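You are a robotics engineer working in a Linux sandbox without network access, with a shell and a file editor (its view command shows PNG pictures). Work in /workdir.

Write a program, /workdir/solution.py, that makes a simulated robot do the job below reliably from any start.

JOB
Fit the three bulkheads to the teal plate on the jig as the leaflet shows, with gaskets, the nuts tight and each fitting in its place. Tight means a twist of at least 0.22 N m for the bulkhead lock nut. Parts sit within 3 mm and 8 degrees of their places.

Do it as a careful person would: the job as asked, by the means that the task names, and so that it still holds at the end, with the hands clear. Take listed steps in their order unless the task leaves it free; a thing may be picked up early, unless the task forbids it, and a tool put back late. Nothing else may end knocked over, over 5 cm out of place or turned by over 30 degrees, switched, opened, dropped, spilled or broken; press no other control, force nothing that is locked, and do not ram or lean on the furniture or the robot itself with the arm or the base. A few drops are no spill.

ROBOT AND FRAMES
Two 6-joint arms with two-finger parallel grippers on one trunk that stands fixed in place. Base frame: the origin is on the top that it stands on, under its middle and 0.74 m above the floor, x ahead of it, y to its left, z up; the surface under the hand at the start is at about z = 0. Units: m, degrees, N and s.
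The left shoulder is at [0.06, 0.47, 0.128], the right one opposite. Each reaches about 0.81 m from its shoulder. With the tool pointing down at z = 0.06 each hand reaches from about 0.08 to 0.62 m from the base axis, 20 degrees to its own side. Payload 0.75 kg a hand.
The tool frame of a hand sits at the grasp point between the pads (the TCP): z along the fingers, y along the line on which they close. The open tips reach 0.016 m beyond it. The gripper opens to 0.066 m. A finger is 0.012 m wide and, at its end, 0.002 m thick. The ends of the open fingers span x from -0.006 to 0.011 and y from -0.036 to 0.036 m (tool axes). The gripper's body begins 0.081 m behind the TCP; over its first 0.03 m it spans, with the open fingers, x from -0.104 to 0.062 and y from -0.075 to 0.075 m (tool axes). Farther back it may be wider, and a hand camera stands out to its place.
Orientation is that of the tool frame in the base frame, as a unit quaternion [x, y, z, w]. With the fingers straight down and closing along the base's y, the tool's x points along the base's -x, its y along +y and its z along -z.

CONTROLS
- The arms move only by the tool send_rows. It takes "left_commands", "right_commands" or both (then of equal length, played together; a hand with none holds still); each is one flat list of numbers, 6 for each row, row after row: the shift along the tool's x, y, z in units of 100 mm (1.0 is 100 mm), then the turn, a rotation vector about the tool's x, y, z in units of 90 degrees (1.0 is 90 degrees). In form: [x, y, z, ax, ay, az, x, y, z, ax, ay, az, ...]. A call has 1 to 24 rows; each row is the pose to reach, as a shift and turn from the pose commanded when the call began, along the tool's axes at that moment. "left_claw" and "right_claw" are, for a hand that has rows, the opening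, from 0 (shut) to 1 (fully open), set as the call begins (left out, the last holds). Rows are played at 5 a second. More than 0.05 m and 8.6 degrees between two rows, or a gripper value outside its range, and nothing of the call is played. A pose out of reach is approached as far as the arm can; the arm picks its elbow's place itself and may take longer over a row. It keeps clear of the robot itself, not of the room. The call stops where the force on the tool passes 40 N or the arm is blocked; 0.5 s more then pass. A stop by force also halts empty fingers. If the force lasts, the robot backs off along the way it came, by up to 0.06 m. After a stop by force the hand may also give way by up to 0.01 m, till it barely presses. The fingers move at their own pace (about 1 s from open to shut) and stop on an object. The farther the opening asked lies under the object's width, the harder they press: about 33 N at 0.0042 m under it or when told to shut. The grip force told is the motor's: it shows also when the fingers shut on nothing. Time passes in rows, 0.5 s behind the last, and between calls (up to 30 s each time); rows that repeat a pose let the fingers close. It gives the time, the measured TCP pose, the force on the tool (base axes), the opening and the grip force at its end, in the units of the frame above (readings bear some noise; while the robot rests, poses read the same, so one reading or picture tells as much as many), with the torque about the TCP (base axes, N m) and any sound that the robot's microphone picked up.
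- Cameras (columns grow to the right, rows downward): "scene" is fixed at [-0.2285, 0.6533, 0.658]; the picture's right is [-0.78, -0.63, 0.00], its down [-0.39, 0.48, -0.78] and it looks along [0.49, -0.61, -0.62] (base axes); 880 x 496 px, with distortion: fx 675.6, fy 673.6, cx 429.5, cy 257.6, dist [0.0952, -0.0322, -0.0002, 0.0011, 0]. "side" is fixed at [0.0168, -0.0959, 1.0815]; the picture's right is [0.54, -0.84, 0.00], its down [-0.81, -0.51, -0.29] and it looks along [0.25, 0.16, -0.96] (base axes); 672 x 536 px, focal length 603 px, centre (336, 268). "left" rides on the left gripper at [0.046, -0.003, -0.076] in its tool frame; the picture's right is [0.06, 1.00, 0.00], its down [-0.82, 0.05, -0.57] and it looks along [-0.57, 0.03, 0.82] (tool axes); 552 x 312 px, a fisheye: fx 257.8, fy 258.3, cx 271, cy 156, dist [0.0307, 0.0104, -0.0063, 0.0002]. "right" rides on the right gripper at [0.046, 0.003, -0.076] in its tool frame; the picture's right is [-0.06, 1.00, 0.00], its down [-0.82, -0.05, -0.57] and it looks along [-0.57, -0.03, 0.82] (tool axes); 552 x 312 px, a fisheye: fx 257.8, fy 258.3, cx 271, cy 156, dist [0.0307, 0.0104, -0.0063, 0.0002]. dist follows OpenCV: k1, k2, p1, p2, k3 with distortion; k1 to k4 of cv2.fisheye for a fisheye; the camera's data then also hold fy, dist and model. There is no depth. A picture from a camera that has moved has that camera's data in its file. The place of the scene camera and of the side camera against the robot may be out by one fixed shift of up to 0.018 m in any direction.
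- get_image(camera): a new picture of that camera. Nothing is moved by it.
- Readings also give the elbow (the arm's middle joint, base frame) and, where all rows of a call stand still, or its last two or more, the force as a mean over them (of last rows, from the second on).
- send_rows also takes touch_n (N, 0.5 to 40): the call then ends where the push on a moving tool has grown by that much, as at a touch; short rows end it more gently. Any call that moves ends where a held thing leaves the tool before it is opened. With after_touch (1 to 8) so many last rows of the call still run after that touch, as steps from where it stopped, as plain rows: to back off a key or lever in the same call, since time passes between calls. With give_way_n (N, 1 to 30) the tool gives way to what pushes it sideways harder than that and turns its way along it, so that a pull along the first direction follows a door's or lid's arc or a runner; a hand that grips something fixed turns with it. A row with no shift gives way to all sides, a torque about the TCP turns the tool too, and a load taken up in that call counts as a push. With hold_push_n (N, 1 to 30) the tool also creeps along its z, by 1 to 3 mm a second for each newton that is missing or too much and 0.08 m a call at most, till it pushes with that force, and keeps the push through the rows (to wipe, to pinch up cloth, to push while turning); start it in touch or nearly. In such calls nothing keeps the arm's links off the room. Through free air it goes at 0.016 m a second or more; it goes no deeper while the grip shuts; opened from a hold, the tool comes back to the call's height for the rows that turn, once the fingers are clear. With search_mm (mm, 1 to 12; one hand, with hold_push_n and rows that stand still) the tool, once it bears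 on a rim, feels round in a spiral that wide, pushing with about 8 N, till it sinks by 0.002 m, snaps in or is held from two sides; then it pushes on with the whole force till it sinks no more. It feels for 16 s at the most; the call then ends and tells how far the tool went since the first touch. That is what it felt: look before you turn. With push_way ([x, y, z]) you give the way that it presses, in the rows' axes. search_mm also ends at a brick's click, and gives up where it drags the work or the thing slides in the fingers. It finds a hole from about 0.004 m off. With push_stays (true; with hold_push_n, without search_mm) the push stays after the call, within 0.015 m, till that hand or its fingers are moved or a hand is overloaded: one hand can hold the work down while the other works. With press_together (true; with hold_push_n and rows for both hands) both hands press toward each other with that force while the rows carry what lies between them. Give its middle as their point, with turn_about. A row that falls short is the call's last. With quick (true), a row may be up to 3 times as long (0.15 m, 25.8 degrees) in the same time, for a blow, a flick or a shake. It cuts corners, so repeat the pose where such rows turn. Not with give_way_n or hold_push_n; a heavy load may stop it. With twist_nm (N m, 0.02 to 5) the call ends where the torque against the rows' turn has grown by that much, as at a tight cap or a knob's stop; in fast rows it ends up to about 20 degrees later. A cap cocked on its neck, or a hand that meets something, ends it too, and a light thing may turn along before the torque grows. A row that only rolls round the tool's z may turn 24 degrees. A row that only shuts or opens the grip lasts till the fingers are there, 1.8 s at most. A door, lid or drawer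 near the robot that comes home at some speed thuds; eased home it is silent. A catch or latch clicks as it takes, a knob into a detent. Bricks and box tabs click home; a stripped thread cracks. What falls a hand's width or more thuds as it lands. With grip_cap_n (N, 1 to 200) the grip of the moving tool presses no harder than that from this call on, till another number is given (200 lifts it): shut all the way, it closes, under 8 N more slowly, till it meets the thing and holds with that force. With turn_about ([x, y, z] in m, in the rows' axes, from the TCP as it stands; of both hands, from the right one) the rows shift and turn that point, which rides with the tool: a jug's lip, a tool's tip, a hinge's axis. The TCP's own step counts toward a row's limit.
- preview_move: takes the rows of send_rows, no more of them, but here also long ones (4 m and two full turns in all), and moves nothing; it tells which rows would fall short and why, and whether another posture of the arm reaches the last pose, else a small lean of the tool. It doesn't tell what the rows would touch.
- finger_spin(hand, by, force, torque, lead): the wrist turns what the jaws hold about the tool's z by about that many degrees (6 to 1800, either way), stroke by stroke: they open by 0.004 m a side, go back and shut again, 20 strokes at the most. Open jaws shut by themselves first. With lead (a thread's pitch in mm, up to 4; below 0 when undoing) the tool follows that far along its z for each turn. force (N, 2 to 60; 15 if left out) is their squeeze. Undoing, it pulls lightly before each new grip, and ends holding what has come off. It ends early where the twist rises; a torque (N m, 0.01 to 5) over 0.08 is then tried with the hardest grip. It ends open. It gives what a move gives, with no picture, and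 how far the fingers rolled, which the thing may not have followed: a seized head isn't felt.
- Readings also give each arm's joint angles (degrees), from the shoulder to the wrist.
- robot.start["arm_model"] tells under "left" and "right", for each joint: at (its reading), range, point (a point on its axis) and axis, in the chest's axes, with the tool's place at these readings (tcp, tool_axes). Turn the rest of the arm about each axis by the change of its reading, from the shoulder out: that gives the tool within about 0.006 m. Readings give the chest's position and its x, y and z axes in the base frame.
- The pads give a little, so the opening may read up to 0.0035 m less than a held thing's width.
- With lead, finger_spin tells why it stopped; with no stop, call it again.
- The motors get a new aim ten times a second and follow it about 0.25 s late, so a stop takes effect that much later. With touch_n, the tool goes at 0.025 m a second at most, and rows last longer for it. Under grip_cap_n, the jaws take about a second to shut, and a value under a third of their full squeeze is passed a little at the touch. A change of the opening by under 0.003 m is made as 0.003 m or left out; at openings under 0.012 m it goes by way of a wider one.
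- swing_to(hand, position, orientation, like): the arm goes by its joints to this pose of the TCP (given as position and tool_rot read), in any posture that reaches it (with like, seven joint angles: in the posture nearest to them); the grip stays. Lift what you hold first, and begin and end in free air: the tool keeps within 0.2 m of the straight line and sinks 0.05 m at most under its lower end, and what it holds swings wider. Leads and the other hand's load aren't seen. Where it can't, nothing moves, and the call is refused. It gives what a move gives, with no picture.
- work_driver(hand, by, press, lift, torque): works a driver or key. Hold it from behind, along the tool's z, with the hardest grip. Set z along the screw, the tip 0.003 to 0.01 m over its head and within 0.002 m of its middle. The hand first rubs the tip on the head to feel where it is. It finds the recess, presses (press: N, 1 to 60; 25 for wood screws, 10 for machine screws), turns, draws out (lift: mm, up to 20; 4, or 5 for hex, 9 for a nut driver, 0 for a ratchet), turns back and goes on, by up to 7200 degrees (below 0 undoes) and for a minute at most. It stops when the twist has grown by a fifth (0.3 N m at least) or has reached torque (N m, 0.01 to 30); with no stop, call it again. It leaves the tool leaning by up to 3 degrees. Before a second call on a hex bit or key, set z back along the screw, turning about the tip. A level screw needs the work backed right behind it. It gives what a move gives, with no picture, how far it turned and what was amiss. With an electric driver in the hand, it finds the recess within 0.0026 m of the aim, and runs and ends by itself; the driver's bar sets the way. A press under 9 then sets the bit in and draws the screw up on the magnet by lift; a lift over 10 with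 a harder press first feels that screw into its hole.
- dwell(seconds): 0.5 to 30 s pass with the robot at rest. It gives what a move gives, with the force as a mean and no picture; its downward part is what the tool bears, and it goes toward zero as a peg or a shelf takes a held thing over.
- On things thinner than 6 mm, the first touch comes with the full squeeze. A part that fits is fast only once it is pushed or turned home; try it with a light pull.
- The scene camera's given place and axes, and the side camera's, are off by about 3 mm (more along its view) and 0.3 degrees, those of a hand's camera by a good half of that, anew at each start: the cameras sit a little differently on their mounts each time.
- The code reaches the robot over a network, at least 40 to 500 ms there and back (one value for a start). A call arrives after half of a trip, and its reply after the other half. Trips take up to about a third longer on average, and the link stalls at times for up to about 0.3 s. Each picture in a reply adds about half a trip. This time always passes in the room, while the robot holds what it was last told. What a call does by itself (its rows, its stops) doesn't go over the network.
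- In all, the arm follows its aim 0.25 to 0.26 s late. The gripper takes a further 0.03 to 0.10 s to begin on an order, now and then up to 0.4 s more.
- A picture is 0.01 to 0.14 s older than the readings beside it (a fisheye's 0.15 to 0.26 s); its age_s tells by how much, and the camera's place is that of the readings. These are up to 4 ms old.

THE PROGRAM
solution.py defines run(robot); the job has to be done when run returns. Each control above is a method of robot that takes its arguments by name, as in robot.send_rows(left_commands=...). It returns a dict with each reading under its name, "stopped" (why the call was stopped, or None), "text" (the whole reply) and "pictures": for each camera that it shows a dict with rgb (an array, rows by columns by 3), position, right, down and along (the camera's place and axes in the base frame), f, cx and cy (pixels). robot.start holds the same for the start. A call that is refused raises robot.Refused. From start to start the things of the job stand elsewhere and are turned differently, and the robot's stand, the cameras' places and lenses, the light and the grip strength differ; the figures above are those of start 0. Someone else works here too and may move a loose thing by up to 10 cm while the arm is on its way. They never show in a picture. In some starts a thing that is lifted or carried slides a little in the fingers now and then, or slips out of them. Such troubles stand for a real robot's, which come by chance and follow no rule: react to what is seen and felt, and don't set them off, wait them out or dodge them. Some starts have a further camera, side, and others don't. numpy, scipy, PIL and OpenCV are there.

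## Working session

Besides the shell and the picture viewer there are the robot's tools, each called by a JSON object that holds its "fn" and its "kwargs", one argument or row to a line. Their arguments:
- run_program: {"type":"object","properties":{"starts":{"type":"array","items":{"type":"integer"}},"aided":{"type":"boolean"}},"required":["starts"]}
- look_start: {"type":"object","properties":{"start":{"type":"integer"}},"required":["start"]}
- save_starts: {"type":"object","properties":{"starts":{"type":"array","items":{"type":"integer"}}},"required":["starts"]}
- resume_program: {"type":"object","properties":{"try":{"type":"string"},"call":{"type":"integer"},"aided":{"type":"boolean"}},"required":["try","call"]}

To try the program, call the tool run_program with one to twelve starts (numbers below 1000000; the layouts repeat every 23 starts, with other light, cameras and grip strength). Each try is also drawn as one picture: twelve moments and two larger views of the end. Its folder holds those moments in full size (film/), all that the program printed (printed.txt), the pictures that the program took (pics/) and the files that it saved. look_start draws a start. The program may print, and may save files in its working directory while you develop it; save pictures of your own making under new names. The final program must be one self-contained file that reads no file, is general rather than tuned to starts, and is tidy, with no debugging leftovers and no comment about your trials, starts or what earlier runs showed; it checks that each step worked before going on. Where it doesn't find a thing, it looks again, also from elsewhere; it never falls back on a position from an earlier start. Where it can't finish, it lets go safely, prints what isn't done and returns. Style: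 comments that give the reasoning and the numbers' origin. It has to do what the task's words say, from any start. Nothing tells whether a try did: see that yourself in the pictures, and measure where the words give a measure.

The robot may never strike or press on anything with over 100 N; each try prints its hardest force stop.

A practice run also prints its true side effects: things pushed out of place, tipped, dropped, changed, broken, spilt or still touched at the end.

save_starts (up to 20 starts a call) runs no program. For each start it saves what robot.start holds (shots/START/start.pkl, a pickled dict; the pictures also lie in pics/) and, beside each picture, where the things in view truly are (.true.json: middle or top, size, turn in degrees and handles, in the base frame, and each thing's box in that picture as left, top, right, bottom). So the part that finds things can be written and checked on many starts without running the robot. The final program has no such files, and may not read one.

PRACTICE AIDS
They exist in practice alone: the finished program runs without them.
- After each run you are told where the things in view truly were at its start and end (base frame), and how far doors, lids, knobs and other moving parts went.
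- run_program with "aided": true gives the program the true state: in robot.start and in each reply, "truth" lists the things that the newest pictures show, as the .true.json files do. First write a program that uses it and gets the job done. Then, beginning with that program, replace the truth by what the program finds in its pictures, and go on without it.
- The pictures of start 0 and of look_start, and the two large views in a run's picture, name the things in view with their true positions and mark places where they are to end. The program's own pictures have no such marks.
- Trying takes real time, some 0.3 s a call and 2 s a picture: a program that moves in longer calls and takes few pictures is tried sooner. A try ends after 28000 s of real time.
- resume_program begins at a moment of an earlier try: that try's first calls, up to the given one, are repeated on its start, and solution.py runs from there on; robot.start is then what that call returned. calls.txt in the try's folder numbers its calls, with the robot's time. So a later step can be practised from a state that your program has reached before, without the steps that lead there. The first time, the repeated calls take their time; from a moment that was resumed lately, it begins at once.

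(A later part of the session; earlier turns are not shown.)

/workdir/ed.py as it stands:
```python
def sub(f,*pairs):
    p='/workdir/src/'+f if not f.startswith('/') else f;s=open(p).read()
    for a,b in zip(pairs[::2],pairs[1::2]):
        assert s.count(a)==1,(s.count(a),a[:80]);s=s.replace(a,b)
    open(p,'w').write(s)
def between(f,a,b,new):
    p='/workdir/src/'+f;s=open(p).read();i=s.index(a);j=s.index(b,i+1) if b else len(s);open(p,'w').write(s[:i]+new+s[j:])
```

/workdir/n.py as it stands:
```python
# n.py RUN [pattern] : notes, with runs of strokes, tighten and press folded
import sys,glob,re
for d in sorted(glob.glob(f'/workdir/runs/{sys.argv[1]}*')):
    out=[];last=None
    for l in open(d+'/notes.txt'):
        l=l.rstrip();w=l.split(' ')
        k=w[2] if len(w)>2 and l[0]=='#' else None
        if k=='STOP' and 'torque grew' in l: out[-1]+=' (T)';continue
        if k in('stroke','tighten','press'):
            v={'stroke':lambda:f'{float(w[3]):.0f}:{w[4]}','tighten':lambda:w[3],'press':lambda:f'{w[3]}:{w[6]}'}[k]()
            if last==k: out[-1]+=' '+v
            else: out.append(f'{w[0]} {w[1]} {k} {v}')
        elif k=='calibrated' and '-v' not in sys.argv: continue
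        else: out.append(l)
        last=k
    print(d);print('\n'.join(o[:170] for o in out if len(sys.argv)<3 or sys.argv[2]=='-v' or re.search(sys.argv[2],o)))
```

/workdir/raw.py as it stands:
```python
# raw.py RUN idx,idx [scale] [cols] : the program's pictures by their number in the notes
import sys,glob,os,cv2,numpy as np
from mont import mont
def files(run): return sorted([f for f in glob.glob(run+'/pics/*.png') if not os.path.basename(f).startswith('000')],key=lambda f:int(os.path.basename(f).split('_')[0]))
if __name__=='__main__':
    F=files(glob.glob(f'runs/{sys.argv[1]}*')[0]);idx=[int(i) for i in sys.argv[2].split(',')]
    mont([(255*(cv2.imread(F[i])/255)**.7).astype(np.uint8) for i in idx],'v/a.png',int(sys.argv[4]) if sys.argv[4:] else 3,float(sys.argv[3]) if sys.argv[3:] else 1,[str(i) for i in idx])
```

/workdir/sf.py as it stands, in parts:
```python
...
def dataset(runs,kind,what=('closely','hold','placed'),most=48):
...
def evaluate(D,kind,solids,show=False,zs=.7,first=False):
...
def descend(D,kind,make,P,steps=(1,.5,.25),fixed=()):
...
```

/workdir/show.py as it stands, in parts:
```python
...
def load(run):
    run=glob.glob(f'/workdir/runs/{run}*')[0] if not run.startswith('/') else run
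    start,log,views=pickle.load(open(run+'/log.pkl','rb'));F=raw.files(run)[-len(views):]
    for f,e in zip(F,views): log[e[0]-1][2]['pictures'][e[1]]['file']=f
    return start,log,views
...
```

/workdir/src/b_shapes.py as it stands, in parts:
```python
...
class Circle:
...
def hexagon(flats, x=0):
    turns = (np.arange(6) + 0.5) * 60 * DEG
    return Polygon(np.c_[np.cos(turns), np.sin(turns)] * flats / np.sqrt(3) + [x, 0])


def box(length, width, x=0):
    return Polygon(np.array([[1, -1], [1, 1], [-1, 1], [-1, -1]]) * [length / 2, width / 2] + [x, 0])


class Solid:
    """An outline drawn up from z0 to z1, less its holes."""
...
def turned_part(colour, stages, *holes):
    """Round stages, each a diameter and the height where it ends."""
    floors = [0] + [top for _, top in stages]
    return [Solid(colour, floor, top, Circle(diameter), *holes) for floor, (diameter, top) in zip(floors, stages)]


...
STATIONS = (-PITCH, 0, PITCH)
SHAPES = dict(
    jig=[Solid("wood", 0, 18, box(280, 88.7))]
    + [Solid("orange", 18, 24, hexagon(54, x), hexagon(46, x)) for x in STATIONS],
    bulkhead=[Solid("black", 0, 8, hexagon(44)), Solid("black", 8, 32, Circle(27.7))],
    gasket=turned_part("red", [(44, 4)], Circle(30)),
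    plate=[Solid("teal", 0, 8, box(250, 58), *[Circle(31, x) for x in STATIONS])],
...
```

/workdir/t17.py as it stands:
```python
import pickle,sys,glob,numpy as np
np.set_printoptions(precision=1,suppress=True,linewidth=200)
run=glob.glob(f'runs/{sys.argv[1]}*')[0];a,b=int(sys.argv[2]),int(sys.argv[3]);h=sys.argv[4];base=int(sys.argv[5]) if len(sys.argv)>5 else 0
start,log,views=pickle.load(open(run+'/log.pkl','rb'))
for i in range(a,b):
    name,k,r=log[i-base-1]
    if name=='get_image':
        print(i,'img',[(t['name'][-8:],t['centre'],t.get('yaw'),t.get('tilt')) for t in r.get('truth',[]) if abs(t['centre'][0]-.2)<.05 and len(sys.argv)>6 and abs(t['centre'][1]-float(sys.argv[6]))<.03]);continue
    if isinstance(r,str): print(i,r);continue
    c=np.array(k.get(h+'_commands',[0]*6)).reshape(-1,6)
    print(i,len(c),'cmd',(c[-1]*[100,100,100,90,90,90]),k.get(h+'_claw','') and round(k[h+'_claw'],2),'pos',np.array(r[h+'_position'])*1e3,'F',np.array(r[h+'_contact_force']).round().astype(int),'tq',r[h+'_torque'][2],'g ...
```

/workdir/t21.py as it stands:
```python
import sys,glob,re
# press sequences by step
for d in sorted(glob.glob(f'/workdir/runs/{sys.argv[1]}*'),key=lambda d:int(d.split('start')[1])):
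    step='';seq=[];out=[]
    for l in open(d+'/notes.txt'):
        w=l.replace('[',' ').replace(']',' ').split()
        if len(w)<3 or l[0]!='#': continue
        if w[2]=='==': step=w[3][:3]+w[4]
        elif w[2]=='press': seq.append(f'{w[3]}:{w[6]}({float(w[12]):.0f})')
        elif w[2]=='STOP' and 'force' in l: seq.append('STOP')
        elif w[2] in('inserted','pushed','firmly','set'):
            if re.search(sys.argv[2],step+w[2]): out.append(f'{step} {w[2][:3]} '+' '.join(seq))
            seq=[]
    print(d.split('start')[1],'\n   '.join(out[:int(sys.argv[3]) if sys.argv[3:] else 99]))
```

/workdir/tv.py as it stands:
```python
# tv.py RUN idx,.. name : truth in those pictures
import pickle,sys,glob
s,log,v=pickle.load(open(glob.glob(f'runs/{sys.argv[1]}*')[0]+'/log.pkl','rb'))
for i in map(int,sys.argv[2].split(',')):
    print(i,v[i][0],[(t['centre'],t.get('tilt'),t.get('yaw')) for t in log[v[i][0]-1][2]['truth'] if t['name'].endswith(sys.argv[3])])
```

```bash
cd /workdir && cat > t23.py <<'E'
from sf import *
kind=sys.argv[1]
D=dataset('028',kind);print(len(D))
def report(S):
    r=evaluate(D,kind,S,zs=5)
    for w in('closely','hold','placed'): m=[d[2]==w for d in D];print(' ',w,np.median(r[m],0),r[m].std(0))
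old=SHAPES[kind];evaluate(D,kind,old,first=True);report(old)
if kind=='valve':
    def make(foot,z1,low,z2,body,z3,cham,z4,top,bore,zb,hx,hl,hw,zh0,zh1,sw):
        return (turned_part("white",[(foot,z1),(low,z2),(body,z3),(cham,z4)])+[Solid("shade",z4,zb,Circle(bore)),Solid("white",z4,88,Circle(top),Circle(bore)),
          Solid("white",47,57,box(9,sw,21.5)),Solid("red",zh0,zh1,box(hl,hw,hx))])
    P=dict(foot=20.4,z1=26,low=29,z2=42,body=35.5,z3=63,cham=32,z4=66,top=29,bore=21.5,zb=66.5,hx=30,hl=8,hw=10,zh0=30,zh1=74,sw=10)
if kind=='pipe':
    def make(foot,z1,top,bore): return turned_part("blue",[(foot,z1),(top,95)])
    P=dict(foot=20,z1=72,top=28.5,bore=20)
if kind=='bulkhead':
    def make(flats,z1,stub,z2): return [Solid("black",0,z1,hexagon(flats)),Solid("black",z1,z2,Circle(stub))]
    P=dict(flats=44,z1=8,stub=27.7,z2=32)
if kind=='nut':
    def make(a,z1,b,z2): return turned_part("black",[(a,z1),(b,z2)])+[Solid("shade",z2,z2+.1,Circle(30.5))]
    P=dict(a=46,z1=4,b=40,z2=15)
P=descend(D,kind,make,P);report(make(**P))
E
(python t23.py valve > o1.txt 2>&1 &  (python t23.py pipe; python t23.py bulkhead; python t23.py nut) > o2.txt 2>&1; wait); cat o1.txt o2.txt
```

```text
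51
  closely [ 0.61 -0.06 -0.19  1.57  0.27 -0.09 -0.49] [0.08 0.44 0.56 2.08 0.49 0.27 0.89]
  hold [ 0.58 -0.05  0.02 -0.21  0.05 -0.06 -0.09] [0.07 0.16 0.27 0.91 0.3  0.27 1.08]
  placed [ 0.68  0.2  -0.04  1.08 -0.46 -0.1  -0.  ] [0.06 0.76 0.34 1.46 0.28 0.39 1.38]
start 0.6398536057217583
0.704 {'foot': 21.4, 'z1': 26, 'low': 28, 'z2': 44, 'body': 36.5, 'z3': 65, 'cham': 32, 'z4': 66, 'top': 29, 'bore': 21.5, 'zb': 66.5, 'hx': 30, 'hl': 8, 'hw': 11, 'zh0': 30, 'zh1': 78, 'sw': 10}
0.722 {'foot': 21.9, 'z1': 26, 'low': 28, 'z2': 45.0, 'body': 36.5, 'z3': 66.0, 'cham': 32, 'z4': 66, 'top': 29, 'bore': 21.5, 'zb': 66.5, 'hx': 30, 'hl': 8, 'hw': 10.5, 'zh0': 31.0, 'zh1': 78, 'sw': 10}
0.736 {'foot': 21.9, 'z1': 26, 'low': 28, 'z2': 45.0, 'body': 36.5, 'z3': 66.0, 'cham': 32, 'z4': 66, 'top': 29, 'bore': 21.5, 'zb': 66.5, 'hx': 29.75, 'hl': 8, 'hw': 10.5, 'zh0': 31.0, 'zh1': 78, 'sw': 10}
  closely [ 0.77  0.01  0.29 -1.11  0.21 -0.03  0.02] [0.06 0.27 0.42 0.69 0.25 0.23 0.95]
  hold [ 0.69 -0.07  0.2  -0.99  0.14 -0.08  0.36] [0.05 0.21 0.24 0.62 0.3  0.39 1.03]
  placed [ 0.78  0.26 -0.13 -2.11 -0.14 -0.34  0.49] [0.03 0.32 0.14 0.73 0.13 0.24 0.92]
46
  closely [ 0.83 -0.14 -0.14  1.17 -0.06  0.03  0.  ] [0.06 0.1  0.15 0.71 0.14 0.15 0.  ]
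  hold [ 0.94 -0.01 -0.    0.25  0.06 -0.07 -0.  ] [0.04 0.04 0.08 0.62 0.3  0.36 0.  ]
  placed [ 0.71  0.02 -0.01  0.   -0.06 -0.28 -0.  ] [0.05 0.32 0.67 0.84 0.21 0.4  0.  ]
start 0.8323611692727527
0.834 {'foot': 20, 'z1': 72, 'top': 28.5, 'bore': 20}
0.849 {'foot': 20.5, 'z1': 71.0, 'top': 28.5, 'bore': 20}
0.851 {'foot': 20.75, 'z1': 71.0, 'top': 28.5, 'bore': 20}
  closely [ 0.83 -0.07 -0.13  1.25  0.03 -0.14  0.  ] [0.07 0.14 0.14 0.65 0.1  0.17 0.  ]
  hold [ 0.97  0.   -0.02  0.39  0.17 -0.12 -0.  ] [0.04 0.03 0.07 0.64 0.34 0.35 0.  ]
  placed [ 0.74  0.04 -0.04 -0.2   0.02 -0.23  0.  ] [0.07 0.2  0.72 0.95 0.11 0.24 0.  ]
68
  closely [ 0.89 -0.05  0.12  1.04 -0.42 -0.22  0.01] [0.06 0.09 0.1  0.65 0.13 0.18 0.06]
  hold [ 0.87  0.01 -0.04 -0.41 -0.04 -0.    0.  ] [0.08 0.05 0.06 0.6  0.07 0.08 0.13]
  placed [0.83 0.   0.   0.   0.   0.   0.  ] [0.44 0.45 0.74 1.23 0.02 0.13 0.15]
start 0.7319446406269889
0.84 {'flats': 45, 'z1': 8, 'stub': 27.7, 'z2': 32}
0.86 {'flats': 45.5, 'z1': 8, 'stub': 27.7, 'z2': 32}
0.847 {'flats': 45.5, 'z1': 8, 'stub': 27.7, 'z2': 32}
  closely [ 0.88  0.13 -0.36 -2.33  0.14 -0.04 -0.  ] [0.08 0.17 0.14 0.6  0.2  0.2  0.19]
  hold [ 0.91  0.04 -0.13 -1.83 -0.    0.01  0.05] [0.11 0.11 0.22 1.01 0.2  0.15 0.4 ]
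  placed [ 0.84 -0.57  1.38  2.8  -0.27  0.01 -0.17] [0.1  1.16 1.69 2.29 0.22 0.21 0.54]
60
  closely [ 0.84 -0.01 -0.07  0.5   0.06 -0.04  0.  ] [0.05 0.06 0.06 0.43 0.08 0.09 0.  ]
  hold [ 0.86 -0.01 -0.04  0.61  0.09 -0.05  0.  ] [0.07 0.05 0.06 0.46 0.11 0.11 0.  ]
  placed [ 0.88 -0.11 -0.01  0.19 -0.02  0.01  0.  ] [0.23 0.8  0.82 1.99 0.04 0.08 0.  ]
start 0.8355759987266421
0.888 {'a': 45, 'z1': 4, 'b': 41, 'z2': 15}
0.846 {'a': 45.5, 'z1': 3.0, 'b': 41, 'z2': 15}
0.899 {'a': 45.5, 'z1': 3.0, 'b': 41, 'z2': 14.5}
  closely [ 0.94 -0.   -0.03  0.39  0.04 -0.03  0.  ] [0.02 0.04 0.05 0.45 0.06 0.08 0.  ]
  hold [ 0.93 -0.03 -0.05  0.58  0.12 -0.05  0.  ] [0.07 0.05 0.06 0.46 0.16 0.13 0.  ]
  placed [ 0.89  0.02  0.01  1.1  -0.06 -0.1  -0.  ] [0.15 0.52 0.84 1.41 0.08 0.12 0.  ]
```

```bash
cd /workdir && python - <<'E'
import pickle
s,log,v=pickle.load(open('runs/028_start0/log.pkl','rb'))
S={}
for n,k,r in log:
    if n=='get_image':
        for t in r['truth']: S[t['name']]=t['size']
print(S)
E
grep -h gripped runs/028*/notes.txt | awk '{print $4,$5,int($6/5)*5}' | sort | awk '{k=$1" "$3;n[k]++;s[k]+=$2} END{for(k in n)print k,n[k],s[k]/n[k]}' | sort
sed -i 's/zs=.7/zs=.1/' sf.py; sed -i "s/P=dict(foot=20.4,z1=26,low=29,z2=42,body=35.5,z3=63,cham=32,z4=66,top=29,bore=21.5,zb=66.5,hx=30,hl=8,hw=10,zh0=30,zh1=74,sw=10)/P=dict(foot=20.4,z1=26,low=28,z2=44,body=36,z3=64,cham=32,z4=66,top=28.5,bore=21,zb=66.5,hx=30,hl=8,hw=10,zh0=31,zh1=77,sw=10)/; s/descend(D,kind,make,P)/descend(D,kind,make,P,(.5,.5,.25))/" t23.py
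(python t23.py valve > o1.txt 2>&1 &  (python t23.py bulkhead; python t23.py nut) > o2.txt 2>&1; wait); tail -n4 o1.txt; grep -v -E '^(start|[0-9]+$)' o2.txt | sed -n '6,9p;15,18p'
```

```text
{'bulkhead plate': [0.25, 0.058, 0.008], 'small bulkhead': [0.044, 0.051, 0.032], 'bulkhead gasket': [0.044, 0.044, 0.004], 'drain valve': [0.036, 0.052, 0.088], 'overflow pipe': [0.029, 0.029, 0.095], 'return barb': [0.03, 0.03, 0.073], 'bulkhead lock nut': [0.046, 0.046, 0.015], 'plate rest': [0.22, 0.04, 0.02], 'fitting board': [0.2, 0.06, 0.028], 'gasket board': [0.2, 0.06, 0.017], 'bulkhead leaflet': [0.42, 0.193, 0.265]}
barb 20 12 24.6583
barb 25 1 16.8
barb 30 28 22.8571
bulkhead 20 12 27.7417
bulkhead 25 1 26.9
bulkhead 30 25 27.6
gasket 20 12 6.875
gasket 30 37 6.62703
nut 20 13 39.2923
nut 25 1 39.8
nut 30 24 39.1708
pipe 20 6 27.75
pipe 25 1 26.1
pipe 30 9 26.6222
plate 20 3 57.4333
plate 25 1 57.3
plate 30 7 57.2571
valve 20 17 27.5471
valve 25 4 27.4
valve 30 17 26.5765
0.72 {'foot': 21.9, 'z1': 26, 'low': 28, 'z2': 45.0, 'body': 36, 'z3': 64, 'cham': 32, 'z4': 66, 'top': 28.5, 'bore': 21.25, 'zb': 66.5, 'hx': 29.5, 'hl': 8.0, 'hw': 10.5, 'zh0': 31, 'zh1': 78.0, 'sw': 9.5}
  closely [ 0.76 -0.07 -0.05 -0.05  0.25 -0.13 -0.06] [0.09 0.21 0.53 0.7  0.37 0.27 0.99]
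  hold [ 0.71 -0.05  0.02 -0.25  0.21 -0.11  0.43] [0.06 0.15 0.2  0.58 0.31 0.41 1.1 ]
  placed [ 0.74  0.48 -0.2  -0.84 -0.19 -0.35  0.56] [0.02 0.33 0.25 0.88 0.17 0.28 1.01]
0.836 {'flats': 44.25, 'z1': 9.0, 'stub': 27.45, 'z2': 32}
  closely [ 0.89 -0.01  0.03  0.07  0.09 -0.05 -0.  ] [0.07 0.06 0.08 0.35 0.16 0.17 0.16]
  hold [ 0.92 -0.01 -0.06 -0.37 -0.01  0.05  0.12] [0.09 0.1  0.27 0.56 0.13 0.14 0.28]
  placed [ 0.78 -1.3   3.    4.86 -0.23  0.04 -0.01] [0.2  1.07 2.29 2.06 0.24 0.26 0.69]
0.878 {'a': 45.5, 'z1': 3.0, 'b': 41.0, 'z2': 15}
  closely [ 0.94  0.    0.01 -0.16  0.04 -0.02 -0.  ] [0.02 0.1  0.12 0.46 0.04 0.06 0.  ]
  hold [ 0.95  0.   -0.03 -0.04  0.07 -0.04  0.  ] [0.07 0.15 0.15 0.46 0.11 0.09 0.  ]
  placed [ 0.86  0.01 -0.    0.28 -0.06 -0.03 -0.  ] [0.2  0.31 0.45 0.84 0.1  0.15 0.  ]
```

```bash
cd /workdir && python - <<'E'
from ed import sub,between
between('b_shapes.py','    bulkhead=[Solid','\n\nclass Part','''    bulkhead=[Solid("black", 0, 8.5, hexagon(44.2)), Solid("black", 8.5, 32, Circle(27.5))],
    gasket=turned_part("red", [(44, 4)], Circle(30)),
    plate=[Solid("teal", 0, 8, box(250, 58), *[Circle(31, x) for x in STATIONS])],
    nut=turned_part("black", [(45.6, 3), (41, 15)]) + [Solid("shade", 15, 15.1, Circle(30.5))],
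    barb=turned_part("grey", [(20.4, 29), (30, 43), (18, 67), (16, 73)]) + [Solid("bore", 73, 73.1, Circle(11.8))],
    pipe=turned_part("blue", [(20.4, 71), (28.5, 95)]),
    valve=turned_part("white", [(20.4, 26), (28, 44.5), (36, 64), (32, 66)])
    + [Solid("shade", 66, 66.5, Circle(21.3)), Solid("white", 66, 88, Circle(28.5), Circle(21.3)),
       Solid("white", 47, 57, box(9, 9.5, 21.5)), Solid("red", 31, 78, box(8, 10.4, 29.7))])
''')
E
cat > t24.py <<'E'
import sys,glob,re
for d in sorted(glob.glob(f'/workdir/runs/{sys.argv[1]}*'),key=lambda d:int(d.split('start')[1])):
    step='';o='';n=0
    for l in open(d+'/notes.txt'):
        w=l.replace('[',' ').replace(']',' ').split()
        if len(w)<3 or l[0]!='#': continue
        if w[2]=='==': step=w[3][:3]+w[4];n=0
        if step[:3]!='gas' or n: continue
        if w[2]=='take': o=f'{d.split("start")[1]} {step} {w[4][0]} {w[-1]} '
        if w[2]=='line': lu=f'{w[1]} {w[5]} '
        if w[2]=='press': o+=f'{w[3]}:{float(w[6]):.0f} '
        if w[2]=='STOP': o+='STOP '
        if w[2]=='placed': print(o,'|',lu,'|',w[4],w[7],w[8],w[9]);n=1
E
python t24.py 028
```

```text
0 gas0 l h-74/l0 0:23 0:20 0:19 5:17 10:14 10:9 10:4 STOP  | p52 0.70  | 0.60 5.3 -8.2 -6.9
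0 gas1 l h-74/l0 0:23 0:20 0:20 5:19 10:12 10:6 10:-1  | p59 0.69  | 0.43 -0.4 -0.3 -0.5
0 gas2 r h76/l0 0:22 0:21 5:19 10:15 10:11 10:8 STOP  | p65 0.67  | 0.33 1.3 -0.7 0.1
2 gas0 l h-76/l0 0:24 0:21 0:20 5:15 5:12 5:8 5:5 5:1 5:1  | p43 0.74  | 0.44 1.9 -0.3 0.3
2 gas1 r h90/l0 0:23 0:21 5:17 5:17 10:10 10:3 10:2 15:-0  | p50 0.82  | 0.44 1.1 0.3 0.2
2 gas2 r h75/l0 0:23 0:21 5:15 5:11 5:6 5:0  | p56 0.81  | 0.35 1.7 -0.3 0.2
3 gas0 l h-75/l0 0:22 0:21 5:21 10:21 15:6 15:-1  | p98 0.68  | 0.33 -0.8 -0.4 -0.3
3 gas1 r h105/l0 0:22 0:21 5:20 10:19 15:19 20:19 25:19  | p105 0.72  | 0.78 20.0 -20.6 -5.0
3 gas2 r h75/l0 0:23 0:22 5:19 5:17 10:11 10:5 STOP  | p114 0.77  | 0.40 0.5 0.7 -0.0
4 gas0 r h91/l0 0:24 0:20 0:20 5:18 10:14 10:9 10:4 10:1 10:0  | p42 0.67  | 0.41 1.7 0.5 -0.0
4 gas1 r h76/l0 0:23 0:20 5:18 10:18 15:18 20:18 STOP  | p48 0.83  | 0.80 18.4 -17.5 4.0
4 gas2 r h61/l0 0:22 0:21 5:20 10:18 15:14 15:8 15:-0  | p57 0.72  | 0.23 2.2 0.1 0.6
5 gas0 l h-75/l0 0:22 0:20 5:16 5:14 10:9 10:1  | p43 0.75  | 0.28 2.7 0.5 -0.4
5 gas1 r h135/l0 0:24 0:20 0:19 5:18 10:15 10:12 15:4 15:4 20:-1  | p51 0.76  | 0.26 0.2 -0.1 0.3
5 gas2 l h-120/l0 0:23 0:20 0:19 5:16 5:15 10:6 STOP  | p125 0.75  | 0.22 0.1 0.4 -0.5
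6 gas0 r h90/l0 0:24 0:21 0:20 5:19 10:12 10:6 10:-1  | p189 0.75  | 0.34 0.5 0.5 0.0
6 gas1 r h75/l0 0:24 0:22 5:20 10:14 10:9 10:0  | p195 0.83  | 0.37 3.3 -0.5 -0.3
6 gas2 r h60/l0 0:22 0:21 5:17 5:13 5:10 5:6 5:0  | p202 0.81  | 0.48 -0.6 0.1 -0.2
7 gas0 r h30/l0 0:22 0:21 5:19 10:13 10:7 STOP  | p88 0.56  | 0.27 0.8 0.8 0.1
9 gas0 l h-74/l0 0:22 0:20 5:18 10:16 10:13 10:10 10:8 STOP  | p40 0.68  | 0.32 3.1 0.1 0.1
9 gas1 l h-74/l0 0:22 0:19 5:17 5:14 10:10 10:-1  | p48 0.75  | 0.49 1.2 -1.0 -0.8
9 gas2 r h91/l0 0:22 0:22 5:20 10:17 10:15 15:6 STOP  | p55 0.74  | 0.39 0.8 0.4 0.4
10 gas0 l h-91/l0 0:25 0:22 0:21 5:19 10:17 15:12 15:7 15:4 15:-0  | p40 0.70  | 0.36 2.4 -0.4 -0.4
10 gas1 r h74/l0 0:24 0:21 5:20 10:19 15:19 STOP  | p46 0.84  | 0.59 17.0 -21.4 5.6
10 gas2 r h74/l0 0:23 0:20 5:18 10:14 10:9 10:4 10:-0  | p77 0.79  | 0.12 0.8 0.1 -0.2
11 gas0 l h-75/l0 0:23 0:20 0:19 5:16 5:13 5:10 5:5 5:-1  | p47 0.74  | 0.50 0.1 -0.5 -0.0
11 gas1 l h-75/l0 0:22 0:21 5:16 5:13 5:10 5:6 5:2 5:-1  | p53 0.68  | 0.29 -0.3 -0.4 -0.3
11 gas2 r h75/l0 0:22 0:20 5:18 10:12 10:7 STOP  | p64 0.78  | 0.27 1.0 0.0 -0.5
13 gas0 l h-75/l0 0:22 0:21 5:20 10:15 10:11 10:9 15:4 15:-1  | p59 0.57  | 0.51 0.6 -0.3 -0.2
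13 gas1 l h-75/l0 0:24 0:21 0:20 5:16 5:12 5:9 5:5 5:1 5:0  | p65 0.65  | 0.51 2.7 -0.7 -0.0
13 gas2 r h75/l0 0:22 0:21 5:16 5:11 5:6 5:-0  | p73 0.73  | 0.40 1.0 0.5 0.1
```

```bash
cd /workdir && python n.py 028_start3 -v | grep -A75 '== plate' | grep -v calibrated | cut -c1-120 | head -24; python tv.py 028_start3 122,123,126,142 plate;  python tv.py 028_start3 121 bulkhead; python tv.py 028_start9 72,73,74 nut;  python show.py 028_start3 121,122,123,145 1.2 2 - g; cp v/a.png v/b.png; python show.py 028_start9 72,73,74 1.5 3 130,30,430,250 g
```

```text
#605 p115 == plate 1
#605 p115 take plate left True 1.97 [0.284 0.245 0.020] h-60/l0 [0.211 -0.001 0.030] h-90/l0
#609 p116 closely ('plate', np.float64(0.89)) [0.4 2.3 0.1]
#611 p117 closely ('plate', np.float64(0.9)) [0.303 -0.604 0.013]
#617 p117 gripped plate 57.20 32.90 [-0.2 -0.8 -1.3]
#619 p118 hold 0.71 0.83 [0.1 0.1 -0.3 -0.1 -0.1 0.1]
#624 p120 line up 0.53 0.83 [-1.8 1.1 -20.8 -0.0 -0.0 0.1]
#638 p121 line up 0.40 0.83 [0.3 0.5 -1.5 -0.6 -0.1 0.2]
#641 p122 line up 0.54 0.83 [0.8 -0.9 0.3 -0.1 -0.1 -0.2]
#644 p123 line up 0.54 0.83 [-0.3 0.2 -0.6 0.1 0.1 0.1]
#645 p123 press 0:20.9 0:19.9 5:19.9
#648 p123 inserted 19.92
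#653 p125 line up 0.52 0.77 [0.2 2.5 -21.6 -0.0 0.1 -0.0]
#657 p126 line up 0.51 0.77 [0.2 -0.0 -0.7 -0.8 -0.2 -0.1]
#658 p126 press 0:20.4 0:19.9 5:19.9 10:19.9
#662 p126 inserted 19.90
#667 p128 line up 0.73 0.84 [-1.5 3.4 -19.7 -0.1 0.3 0.2]
#671 p129 line up 0.40 0.84 [-0.3 -0.3 -1.2 -0.8 -0.0 0.0]
#672 p129 press 0:20.5 0:20.0 5:19.9 10:19.9 15:19.9
#677 p129 inserted 19.90
#682 p131 line up 0.53 0.80 [-0.4 1.4 -21.7 -0.0 0.1 0.0]
#684 p132 line up 0.58 0.80 [-0.0 0.3 0.5 -0.3 -0.0 0.1]
#685 p132 press 0:21.8 5:19.8 10:19.7 15:19.7 20:19.6
#690 p132 inserted 19.56
122 641 [([0.207, 0.0, 0.058], 0, -90.0)]
123 644 [([0.208, -0.001, 0.059], 0, -90.0)]
126 657 [([0.208, -0.001, 0.059], 1, -90.0)]
142 738 [([0.207, -0.001, 0.057], 1, -90.0)]
121 638 [([0.208, -0.085, 0.034], 0, 90.0), ([0.208, 0.085, 0.034], 0, 91.0), ([0.208, -0.001, 0.034], 0, 150.0)]
72 333 [([0.11, -0.22, 0.008], 0, 27.0), ([0.355, -0.366, 0.008], 0, -24.0), ([0.207, 0.134, 0.062], 1, 11.0)]
73 434 [([0.11, -0.22, 0.008], 0, 27.0), ([0.355, -0.366, 0.008], 0, -24.0), ([0.421, 0.16, 0.008], 0, 54.0)]
74 436 [([0.11, -0.22, 0.008], 0, 27.0), ([0.355, -0.366, 0.008], 0, -24.0), ([0.421, 0.16, 0.008], 0, 54.0)]
```

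View /workdir/v/b.png

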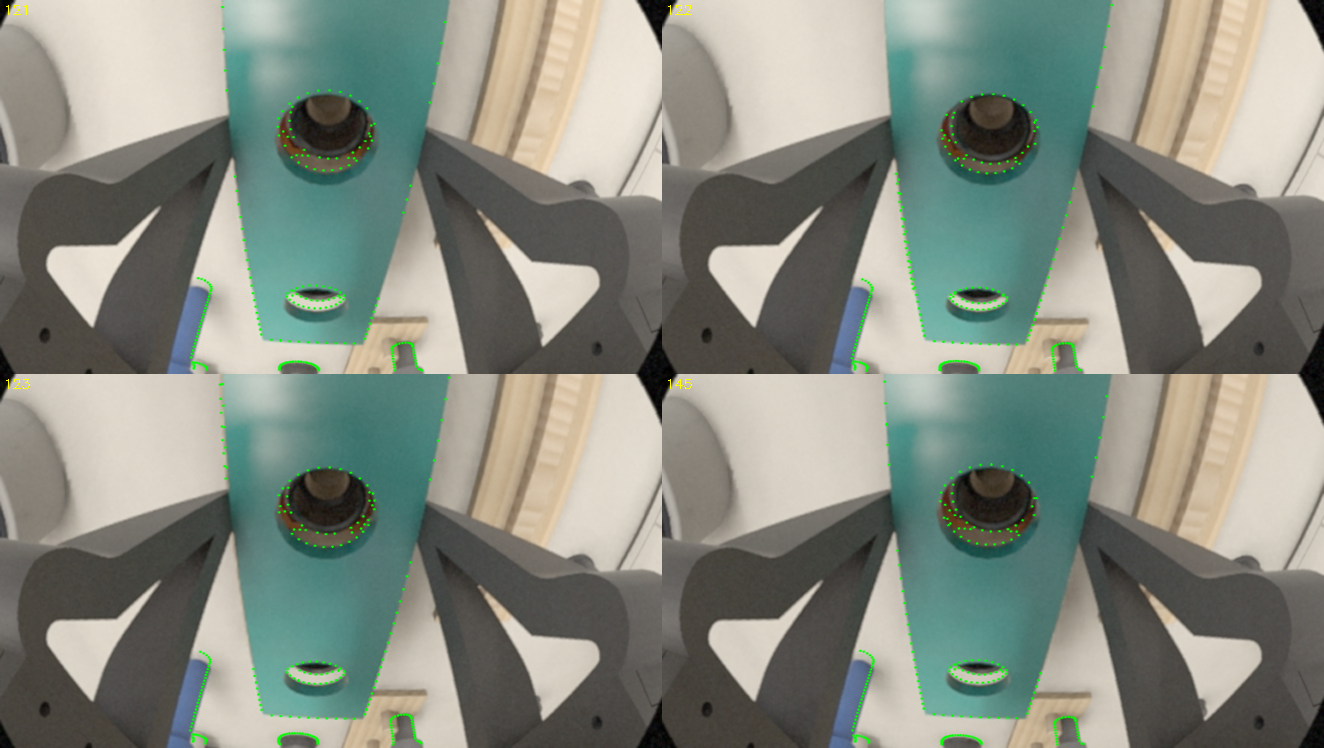

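View /workdir/v/a.png

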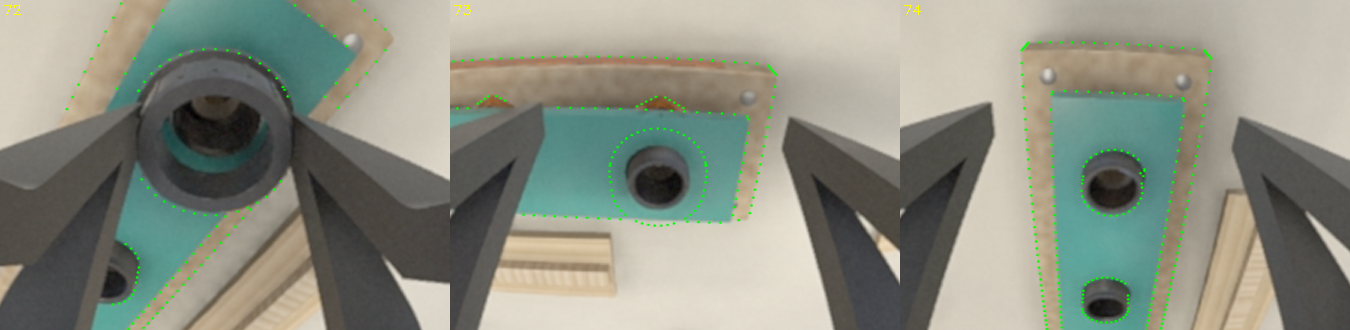

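```bash
cd /workdir && python n.py 028_start9 | grep -A22 '== nut 0' | cut -c1-250; grep -E 'p72 (stroke|tighten)' runs/028_start9/notes.txt | head -8;  python t17.py 028_start9 334 352 left | cut -c1-150; python t17.py 028_start9 424 434 left| cut -c1-150
```

```text
#289 p63 == nut 0
#289 p63 take nut right False 1.91 [0.387 -0.163 0.000] h45/l0 [0.105 0.060 0.000] h75/l0
#294 p64 closely ('nut', np.float64(0.89)) [-1.6 -1.2 0.1]
#296 p65 closely ('nut', np.float64(0.82)) [-0.514 -0.165 0.068]
#299 p65 gripped nut 39.00 32.90 [-1.0 0.2 0.5]
#301 p66 hold 0.45 0.89 [0.5 -0.0 -0.1 0.1 -1.0 0.0]
#301 p66 to spot [0.105 0.060 0.000] h75/l1
#307 p67 press 0:14.4 0:13.5
#309 p67 set down 1.49
#311 p67 take nut left True 2.00 [0.105 0.060 0.000] h-105/l0 [0.212 0.139 0.038] h-59/l0
#317 p68 closely ('nut', np.float64(0.84)) [0.3 0.7 0.1]
#319 p69 closely ('nut', np.float64(0.78)) [-0.0 1.1 0.0]
#323 p69 gripped nut 38.70 32.80 [-0.6 0.7 0.2]
#325 p70 hold 0.57 0.88 [0.2 -0.2 0.3 -0.0 -0.6 0.0]
#328 p71 line up 0.88 0.70 [1.3 -0.4 -19.6 -0.4 -0.0 0.1]
#333 p72 line up 0.92 0.70 [0.1 -0.2 -0.5 -0.5 -0.0 -0.1]
#334 p72 press 0:10.8 0:8.6
#336 p72 inserted 8.55
#341 p72 stroke 170:0.05 339:0.05 509:-0.06 (T) 548:-0.14
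#367 p72 tighten 0.01 0.03 0.08 0.08 -0.02 0.00 0.01 0.08 0.07 0.10 0.08 0.06 -0.01 -0.01
#381 p72 stroke 718:0.02 887:0.10 (T) 905:0.09
#424 p72 tighten 0.08 0.06 0.24 0.34 0.33 0.38
#434 p73 at seat [0.0 0.0 0.0 0.0 0.0 0.0]
#341 p72 stroke 169.70 0.05 0.00 [1.3 -2.3]
#344 p72 stroke 339.40 0.05 0.00 [1.5 -2.3]
#348 p72 stroke 509.20 -0.06 0.00 [1.4 -2.0]
#352 p72 stroke 547.80 -0.14 25.70 [-3.1 1.0]
#367 p72 tighten 0.01 0.00
#368 p72 tighten 0.03 0.00
#369 p72 tighten 0.08 0.00
#370 p72 tighten 0.08 0.00
334 3 cmd [ 0.1  0.1  4.2  0.1 -0.3 -0.1]  pos [205.7 131.6  73.9] F [0 0 0] tq -0.02 gap 38.7 
335 3 cmd [-0.1  0.1  5.7 -0.  -0.  -0. ]  pos [206.5 131.2  71.7] F [2 0 6] tq -0.02 gap 38.7 
336 3 cmd [-1.4  0.5 -2.8 -0.1 -0.3  0. ]  pos [206.7 130.9  72. ] F [-3  9 -2] tq 0.05 gap 38.7 
337 9 cmd [ -0.   -0.   -0.   -0.   -0.  -78.7] 0.76 pos [206.9 130.2  71.9] F [ 0 -2  0] tq -0.03 gap 49.7 
338 4 cmd [ 0.   2.   2.4 -1.   0.1  0.4]  pos [205.8 133.4  66.2] F [ 1 -1  0] tq 0.02 gap 49.7 
339 6 cmd [-0.1 -0.   0.1  2.  -0.1  0. ]  pos [206.9 131.7  67.1] F [ 3 -7  0] tq -0.04 gap 49.7 
340 3 cmd [ 0.  -0.  -0.  -0.3  0.  -0.1]  pos [205.1 132.7  68.7] F [ 0  3 -1] tq 0.01 gap 49.7 
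341 14 cmd [  0.   0.   0.   0.   0. 170.] 0.0 pos [205.6 131.9  69.3] F [-2  3 -2] tq 0.05 gap 0.0 
342 13 cmd [  -0.   -0.   -0.   -0.   -0. -170.] 0.76 pos [206.2 131.5  70.2] F [ 1 -1  0] tq -0.04 gap 50.2 
343 3 cmd [ 0.   0.   0.9 -0.5 -0.2  0.3]  pos [205.6 133.2  68.9] F [-1  4 -1] tq -0.05 gap 50.2 
344 14 cmd [  0.   0.   0.   0.   0. 170.] 0.0 pos [205.8 131.9  69.3] F [1 0 2] tq 0.05 gap 0.0 
345 13 cmd [  -0.   -0.   -0.   -0.   -0. -170.] 0.76 pos [205.7 131.1  69.3] F [1 0 2] tq -0.05 gap 50.2 
346 3 cmd [-0.  -0.   0.9 -0.3  0.1  0.4]  pos [206.7 132.9  65.8] F [ 1  0 -1] tq 0.01 gap 50.2 
347 4 cmd [-0.1 -0.   0.1  1.1 -0.   0.1]  pos [205.5 132.9  67. ] F [-3  7 -2] tq 0.04 gap 50.2 
348 14 cmd [  0.   0.   0.   0.   0. 170.] 0.0 pos [205.8 132.2  68.4] F [-1  1  0] tq -0.06 gap 0.0 
349 13 cmd [  -0.   -0.   -0.   -0.   -0. -170.] 0.76 pos [206.3 131.4  68.5] F [0 1 2] tq 0.03 gap 50.4 
350 3 cmd [ 0.   0.   0.9 -0.3 -0.   0.4]  pos [207.2 133.4  66.2] F [0 3 0] tq -0.02 gap 50.4 
351 3 cmd [-0.  -0.1  0.3 -0.   0.1  0. ]  pos [206.8 133.1  66.3] F [-1  4  0] tq -0.02 gap 50.4 
424 5 cmd [0. 0. 0. 0. 0. 2.]  pos [207.  131.7  66.4] F [ 2 -2  0] tq 0.08 gap 27.0 
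425 5 cmd [0. 0. 0. 0. 0. 2.]  pos [206.7 132.   66.4] F [ 2 -2  0] tq 0.06 gap 27.0 
426 5 cmd [0. 0. 0. 0. 0. 2.]  pos [206.3 131.8  66.7] F [0 1 0] tq 0.24 gap 27.0 
427 4 cmd [0. 0. 0. 0. 0. 1.]  pos [206.1 131.7  66.9] F [-1  4 -1] tq 0.34 gap 27.0 
428 4 cmd [0. 0. 0. 0. 0. 1.]  pos [206.  131.7  66.9] F [-1  0  0] tq 0.33 gap 27.0 
429 4 cmd [0. 0. 0. 0. 0. 1.]  pos [205.8 131.6  67. ] F [-1  2  0] tq 0.38 gap 27.0 
430 3 cmd [ 0. -0.  0. -0. -0.  0.] 0.79 pos [206.1 131.6  66.7] F [ 0 -3 -3] tq -0.02 gap 52.0 
431 6 cmd [  1.   -1.2 -27.5   0.6   0.2  -0.5]  pos [206.1 130.3  95.8] F [ 1 -1 -1] tq 0.01 gap 52.0 
432 1 cmd [0 0 0 0 0 0]  pos [206.3 130.3  95.8] F [ 1 -3  1] tq 0.05 gap 52.0 
433 5 cmd [ 50.1  13.5 -20.   -0.6  -0.5  11.8] 1.0 pos [154.6 133.5 117.3] F [ 0 -1  0] tq 0.03 gap 66.0 
```

```bash
cd /workdir && python t21.py 028 'nut.ins' 5 | sed 's/ins //' | tr -d '\n' | sed 's/   / /g' | fold -w 200; echo; python t21.py 028 'pla.ins' 2| tr -d '\n' | fold -w 200; echo; python n.py 028_start13 | grep -B7 -A3 'LOST nut' | cut -c1-140;  python n.py 028_start6 | grep -B4 -A3 'LOST nut' | cut -c1-140
```

```text
0 nut0 0:12.8(-2) 0:10.1(-2) 0:8.0(1) nut1 0:9.0(-4) 0:6.5(-3) nut2 0:11.4(1) 0:7.6(1) 0:6.5(2)2 nut0 0:10.5(-3) 0:6.6(3) 0:5.4(3) nut1 0:11.7(-2) 0:7.8(-2) 0:6.2(4) nut2 0:11.3(-0) 0:9.5(0)3 nut0 0:1
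2.2(-3) 0:9.2(-3) 0:8.6(1) nut1 0:10.6(-2) 0:6.8(-1) 0:6.9(4) nut2 0:12.1(1) 0:11.4(3) nut2 0:11.3(2) 0:10.0(1)4 nut0 0:11.2(-3) 0:6.3(-4) 0:5.6(7) nut1 0:11.2(-3) 0:6.3(-2) 0:6.0(8) nut2 0:10.8(-4) 0
:8.5(2)5 nut0 0:11.1(-2) 0:9.0(2) nut1 0:11.9(2) 0:6.7(-8) 0:6.5(1) nut2 0:10.9(-4) 0:6.8(-0) 0:6.6(4)6 nut0 0:12.3(-2) 0:8.7(-4) 0:6.1(-2) 0:5.8(3) nut1 0:11.4(-3) 0:10.7(5) nut1 0:11.6(-2) 0:6.7(-3)
 0:5.9(5) nut2 0:12.4(-2) 0:9.5(1) 0:6.9(-3) 0:5.8(2)7 8 9 nut0 0:10.8(0) 0:8.6(6) nut0 0:11.9(0) 0:8.7(1) 0:4.8(1) 0:4.4(0) nut1 0:9.9(-0) 0:6.1(-1) 0:5.5(-3) nut2 0:9.3(-2) 0:6.3(1) 0:6.4(2)10 nut0 
0:8.3(2) 0:6.1(-2) nut1 0:12.0(0) 0:6.9(-4) 0:6.4(7) nut2 0:10.5(-2) 0:7.9(1) 0:5.6(4)11 nut0 0:11.1(-2) 0:6.7(-2) 0:5.5(3) nut1 0:10.1(-2) 0:6.4(-5) 0:5.9(2) nut2 0:12.1(-2) 0:11.0(0) nut2 0:11.4(-2)
 0:7.8(0) 0:5.9(2)13 nut0 0:11.4(-0) 0:5.6(-0) 0:4.4(5) nut1 0:11.1(4) 0:5.9(-6) 0:5.8(3) nut2 0:10.1(-2) 0:6.9(2) 0:5.5(3)
0 pla1 ins 0:20.0(-3) 0:15.3(-4) 0:11.2(-3) 0:6.5(-4) 0:2.2(-2) 0:0.2(-2)2 pla1 ins 0:16.4(-5) 0:13.2(1) 0:6.3(-4) 0:0.5(-0)3 pla1 ins 0:20.9(-5) 0:19.9(-1) 5:19.9(3)   pla1 ins 0:20.4(-2) 0:19.9(0) 5
:19.9(3) 10:19.9(8)4 pla1 ins 0:20.2(-1) 0:19.6(-3) 5:7.5(-4) 5:1.1(5) 5:1.0(10)5 pla1 ins 0:18.1(-3) 0:12.7(-2) 0:8.1(-0) 0:2.9(-2) 0:0.2(-1)6 pla1 ins 0:15.5(-4) 0:11.0(-3) 0:3.2(-3) 0:0.1(2)7 8 9 p
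la1 ins 0:16.5(-3) 0:9.3(-0) 0:0.9(-4) 0:-0.8(1)10 pla1 ins 0:18.6(-2) 0:13.4(-4) 0:9.0(-4) 0:3.5(-3) 0:-0.1(-1)11 pla1 ins 0:20.4(-0) 0:17.3(-0) 0:12.3(-2) 0:8.0(-0) 0:4.3(-1) 0:1.0(-1) 0:0.1(-1)13 p
la1 ins 0:20.0(-3) 0:14.5(-2) 0:10.2(-4) 0:5.6(-2) 0:0.6(1)
#357 p84 gripped nut 38.60 24.30 [-0.9 -0.1 0.1]
#359 p85 hold 0.11 0.84 [-0.6 -0.2 -0.7 0.0 -0.8 0.0]
#359 p85 to spot [0.105 0.045 0.000] h45/l1
#365 p86 press 0:12.7 0:12.3
#367 p86 set down 0.26
#369 p86 take nut left True 1.98 [0.105 0.045 0.000] h-15/l0 [0.209 0.132 0.038] h-60/l0
#375 p87 closely
#375 p87 LOST nut [0.105 0.045 0.008]
#381 p89 seen [] 6
#381 p89 take nut left True 2.00 [0.090 0.128 0.000] h-90/l0 [0.209 0.132 0.038] h-60/l0
#384 p90 closely ('nut', np.float64(0.82)) [1.3 -0.7 0.0]
#849 p216 == nut 1
#849 p216 take nut right True 2.00 [0.166 -0.291 0.000] h60/l0 [0.209 -0.101 0.038] h75/l0
#853 p217 closely ('nut', np.float64(0.89)) [-1.5 -0.7 0.1]
#855 p218 closely
#855 p218 LOST nut [0.164 -0.292 0.008]
#862 p220 seen [] 6
#862 p220 take nut right True 2.00 [0.172 -0.360 0.000] h45/l0 [0.209 -0.100 0.038] h75/l0
#865 p221 closely ('nut', np.float64(0.89)) [-1.6 0.5 0.1]
```

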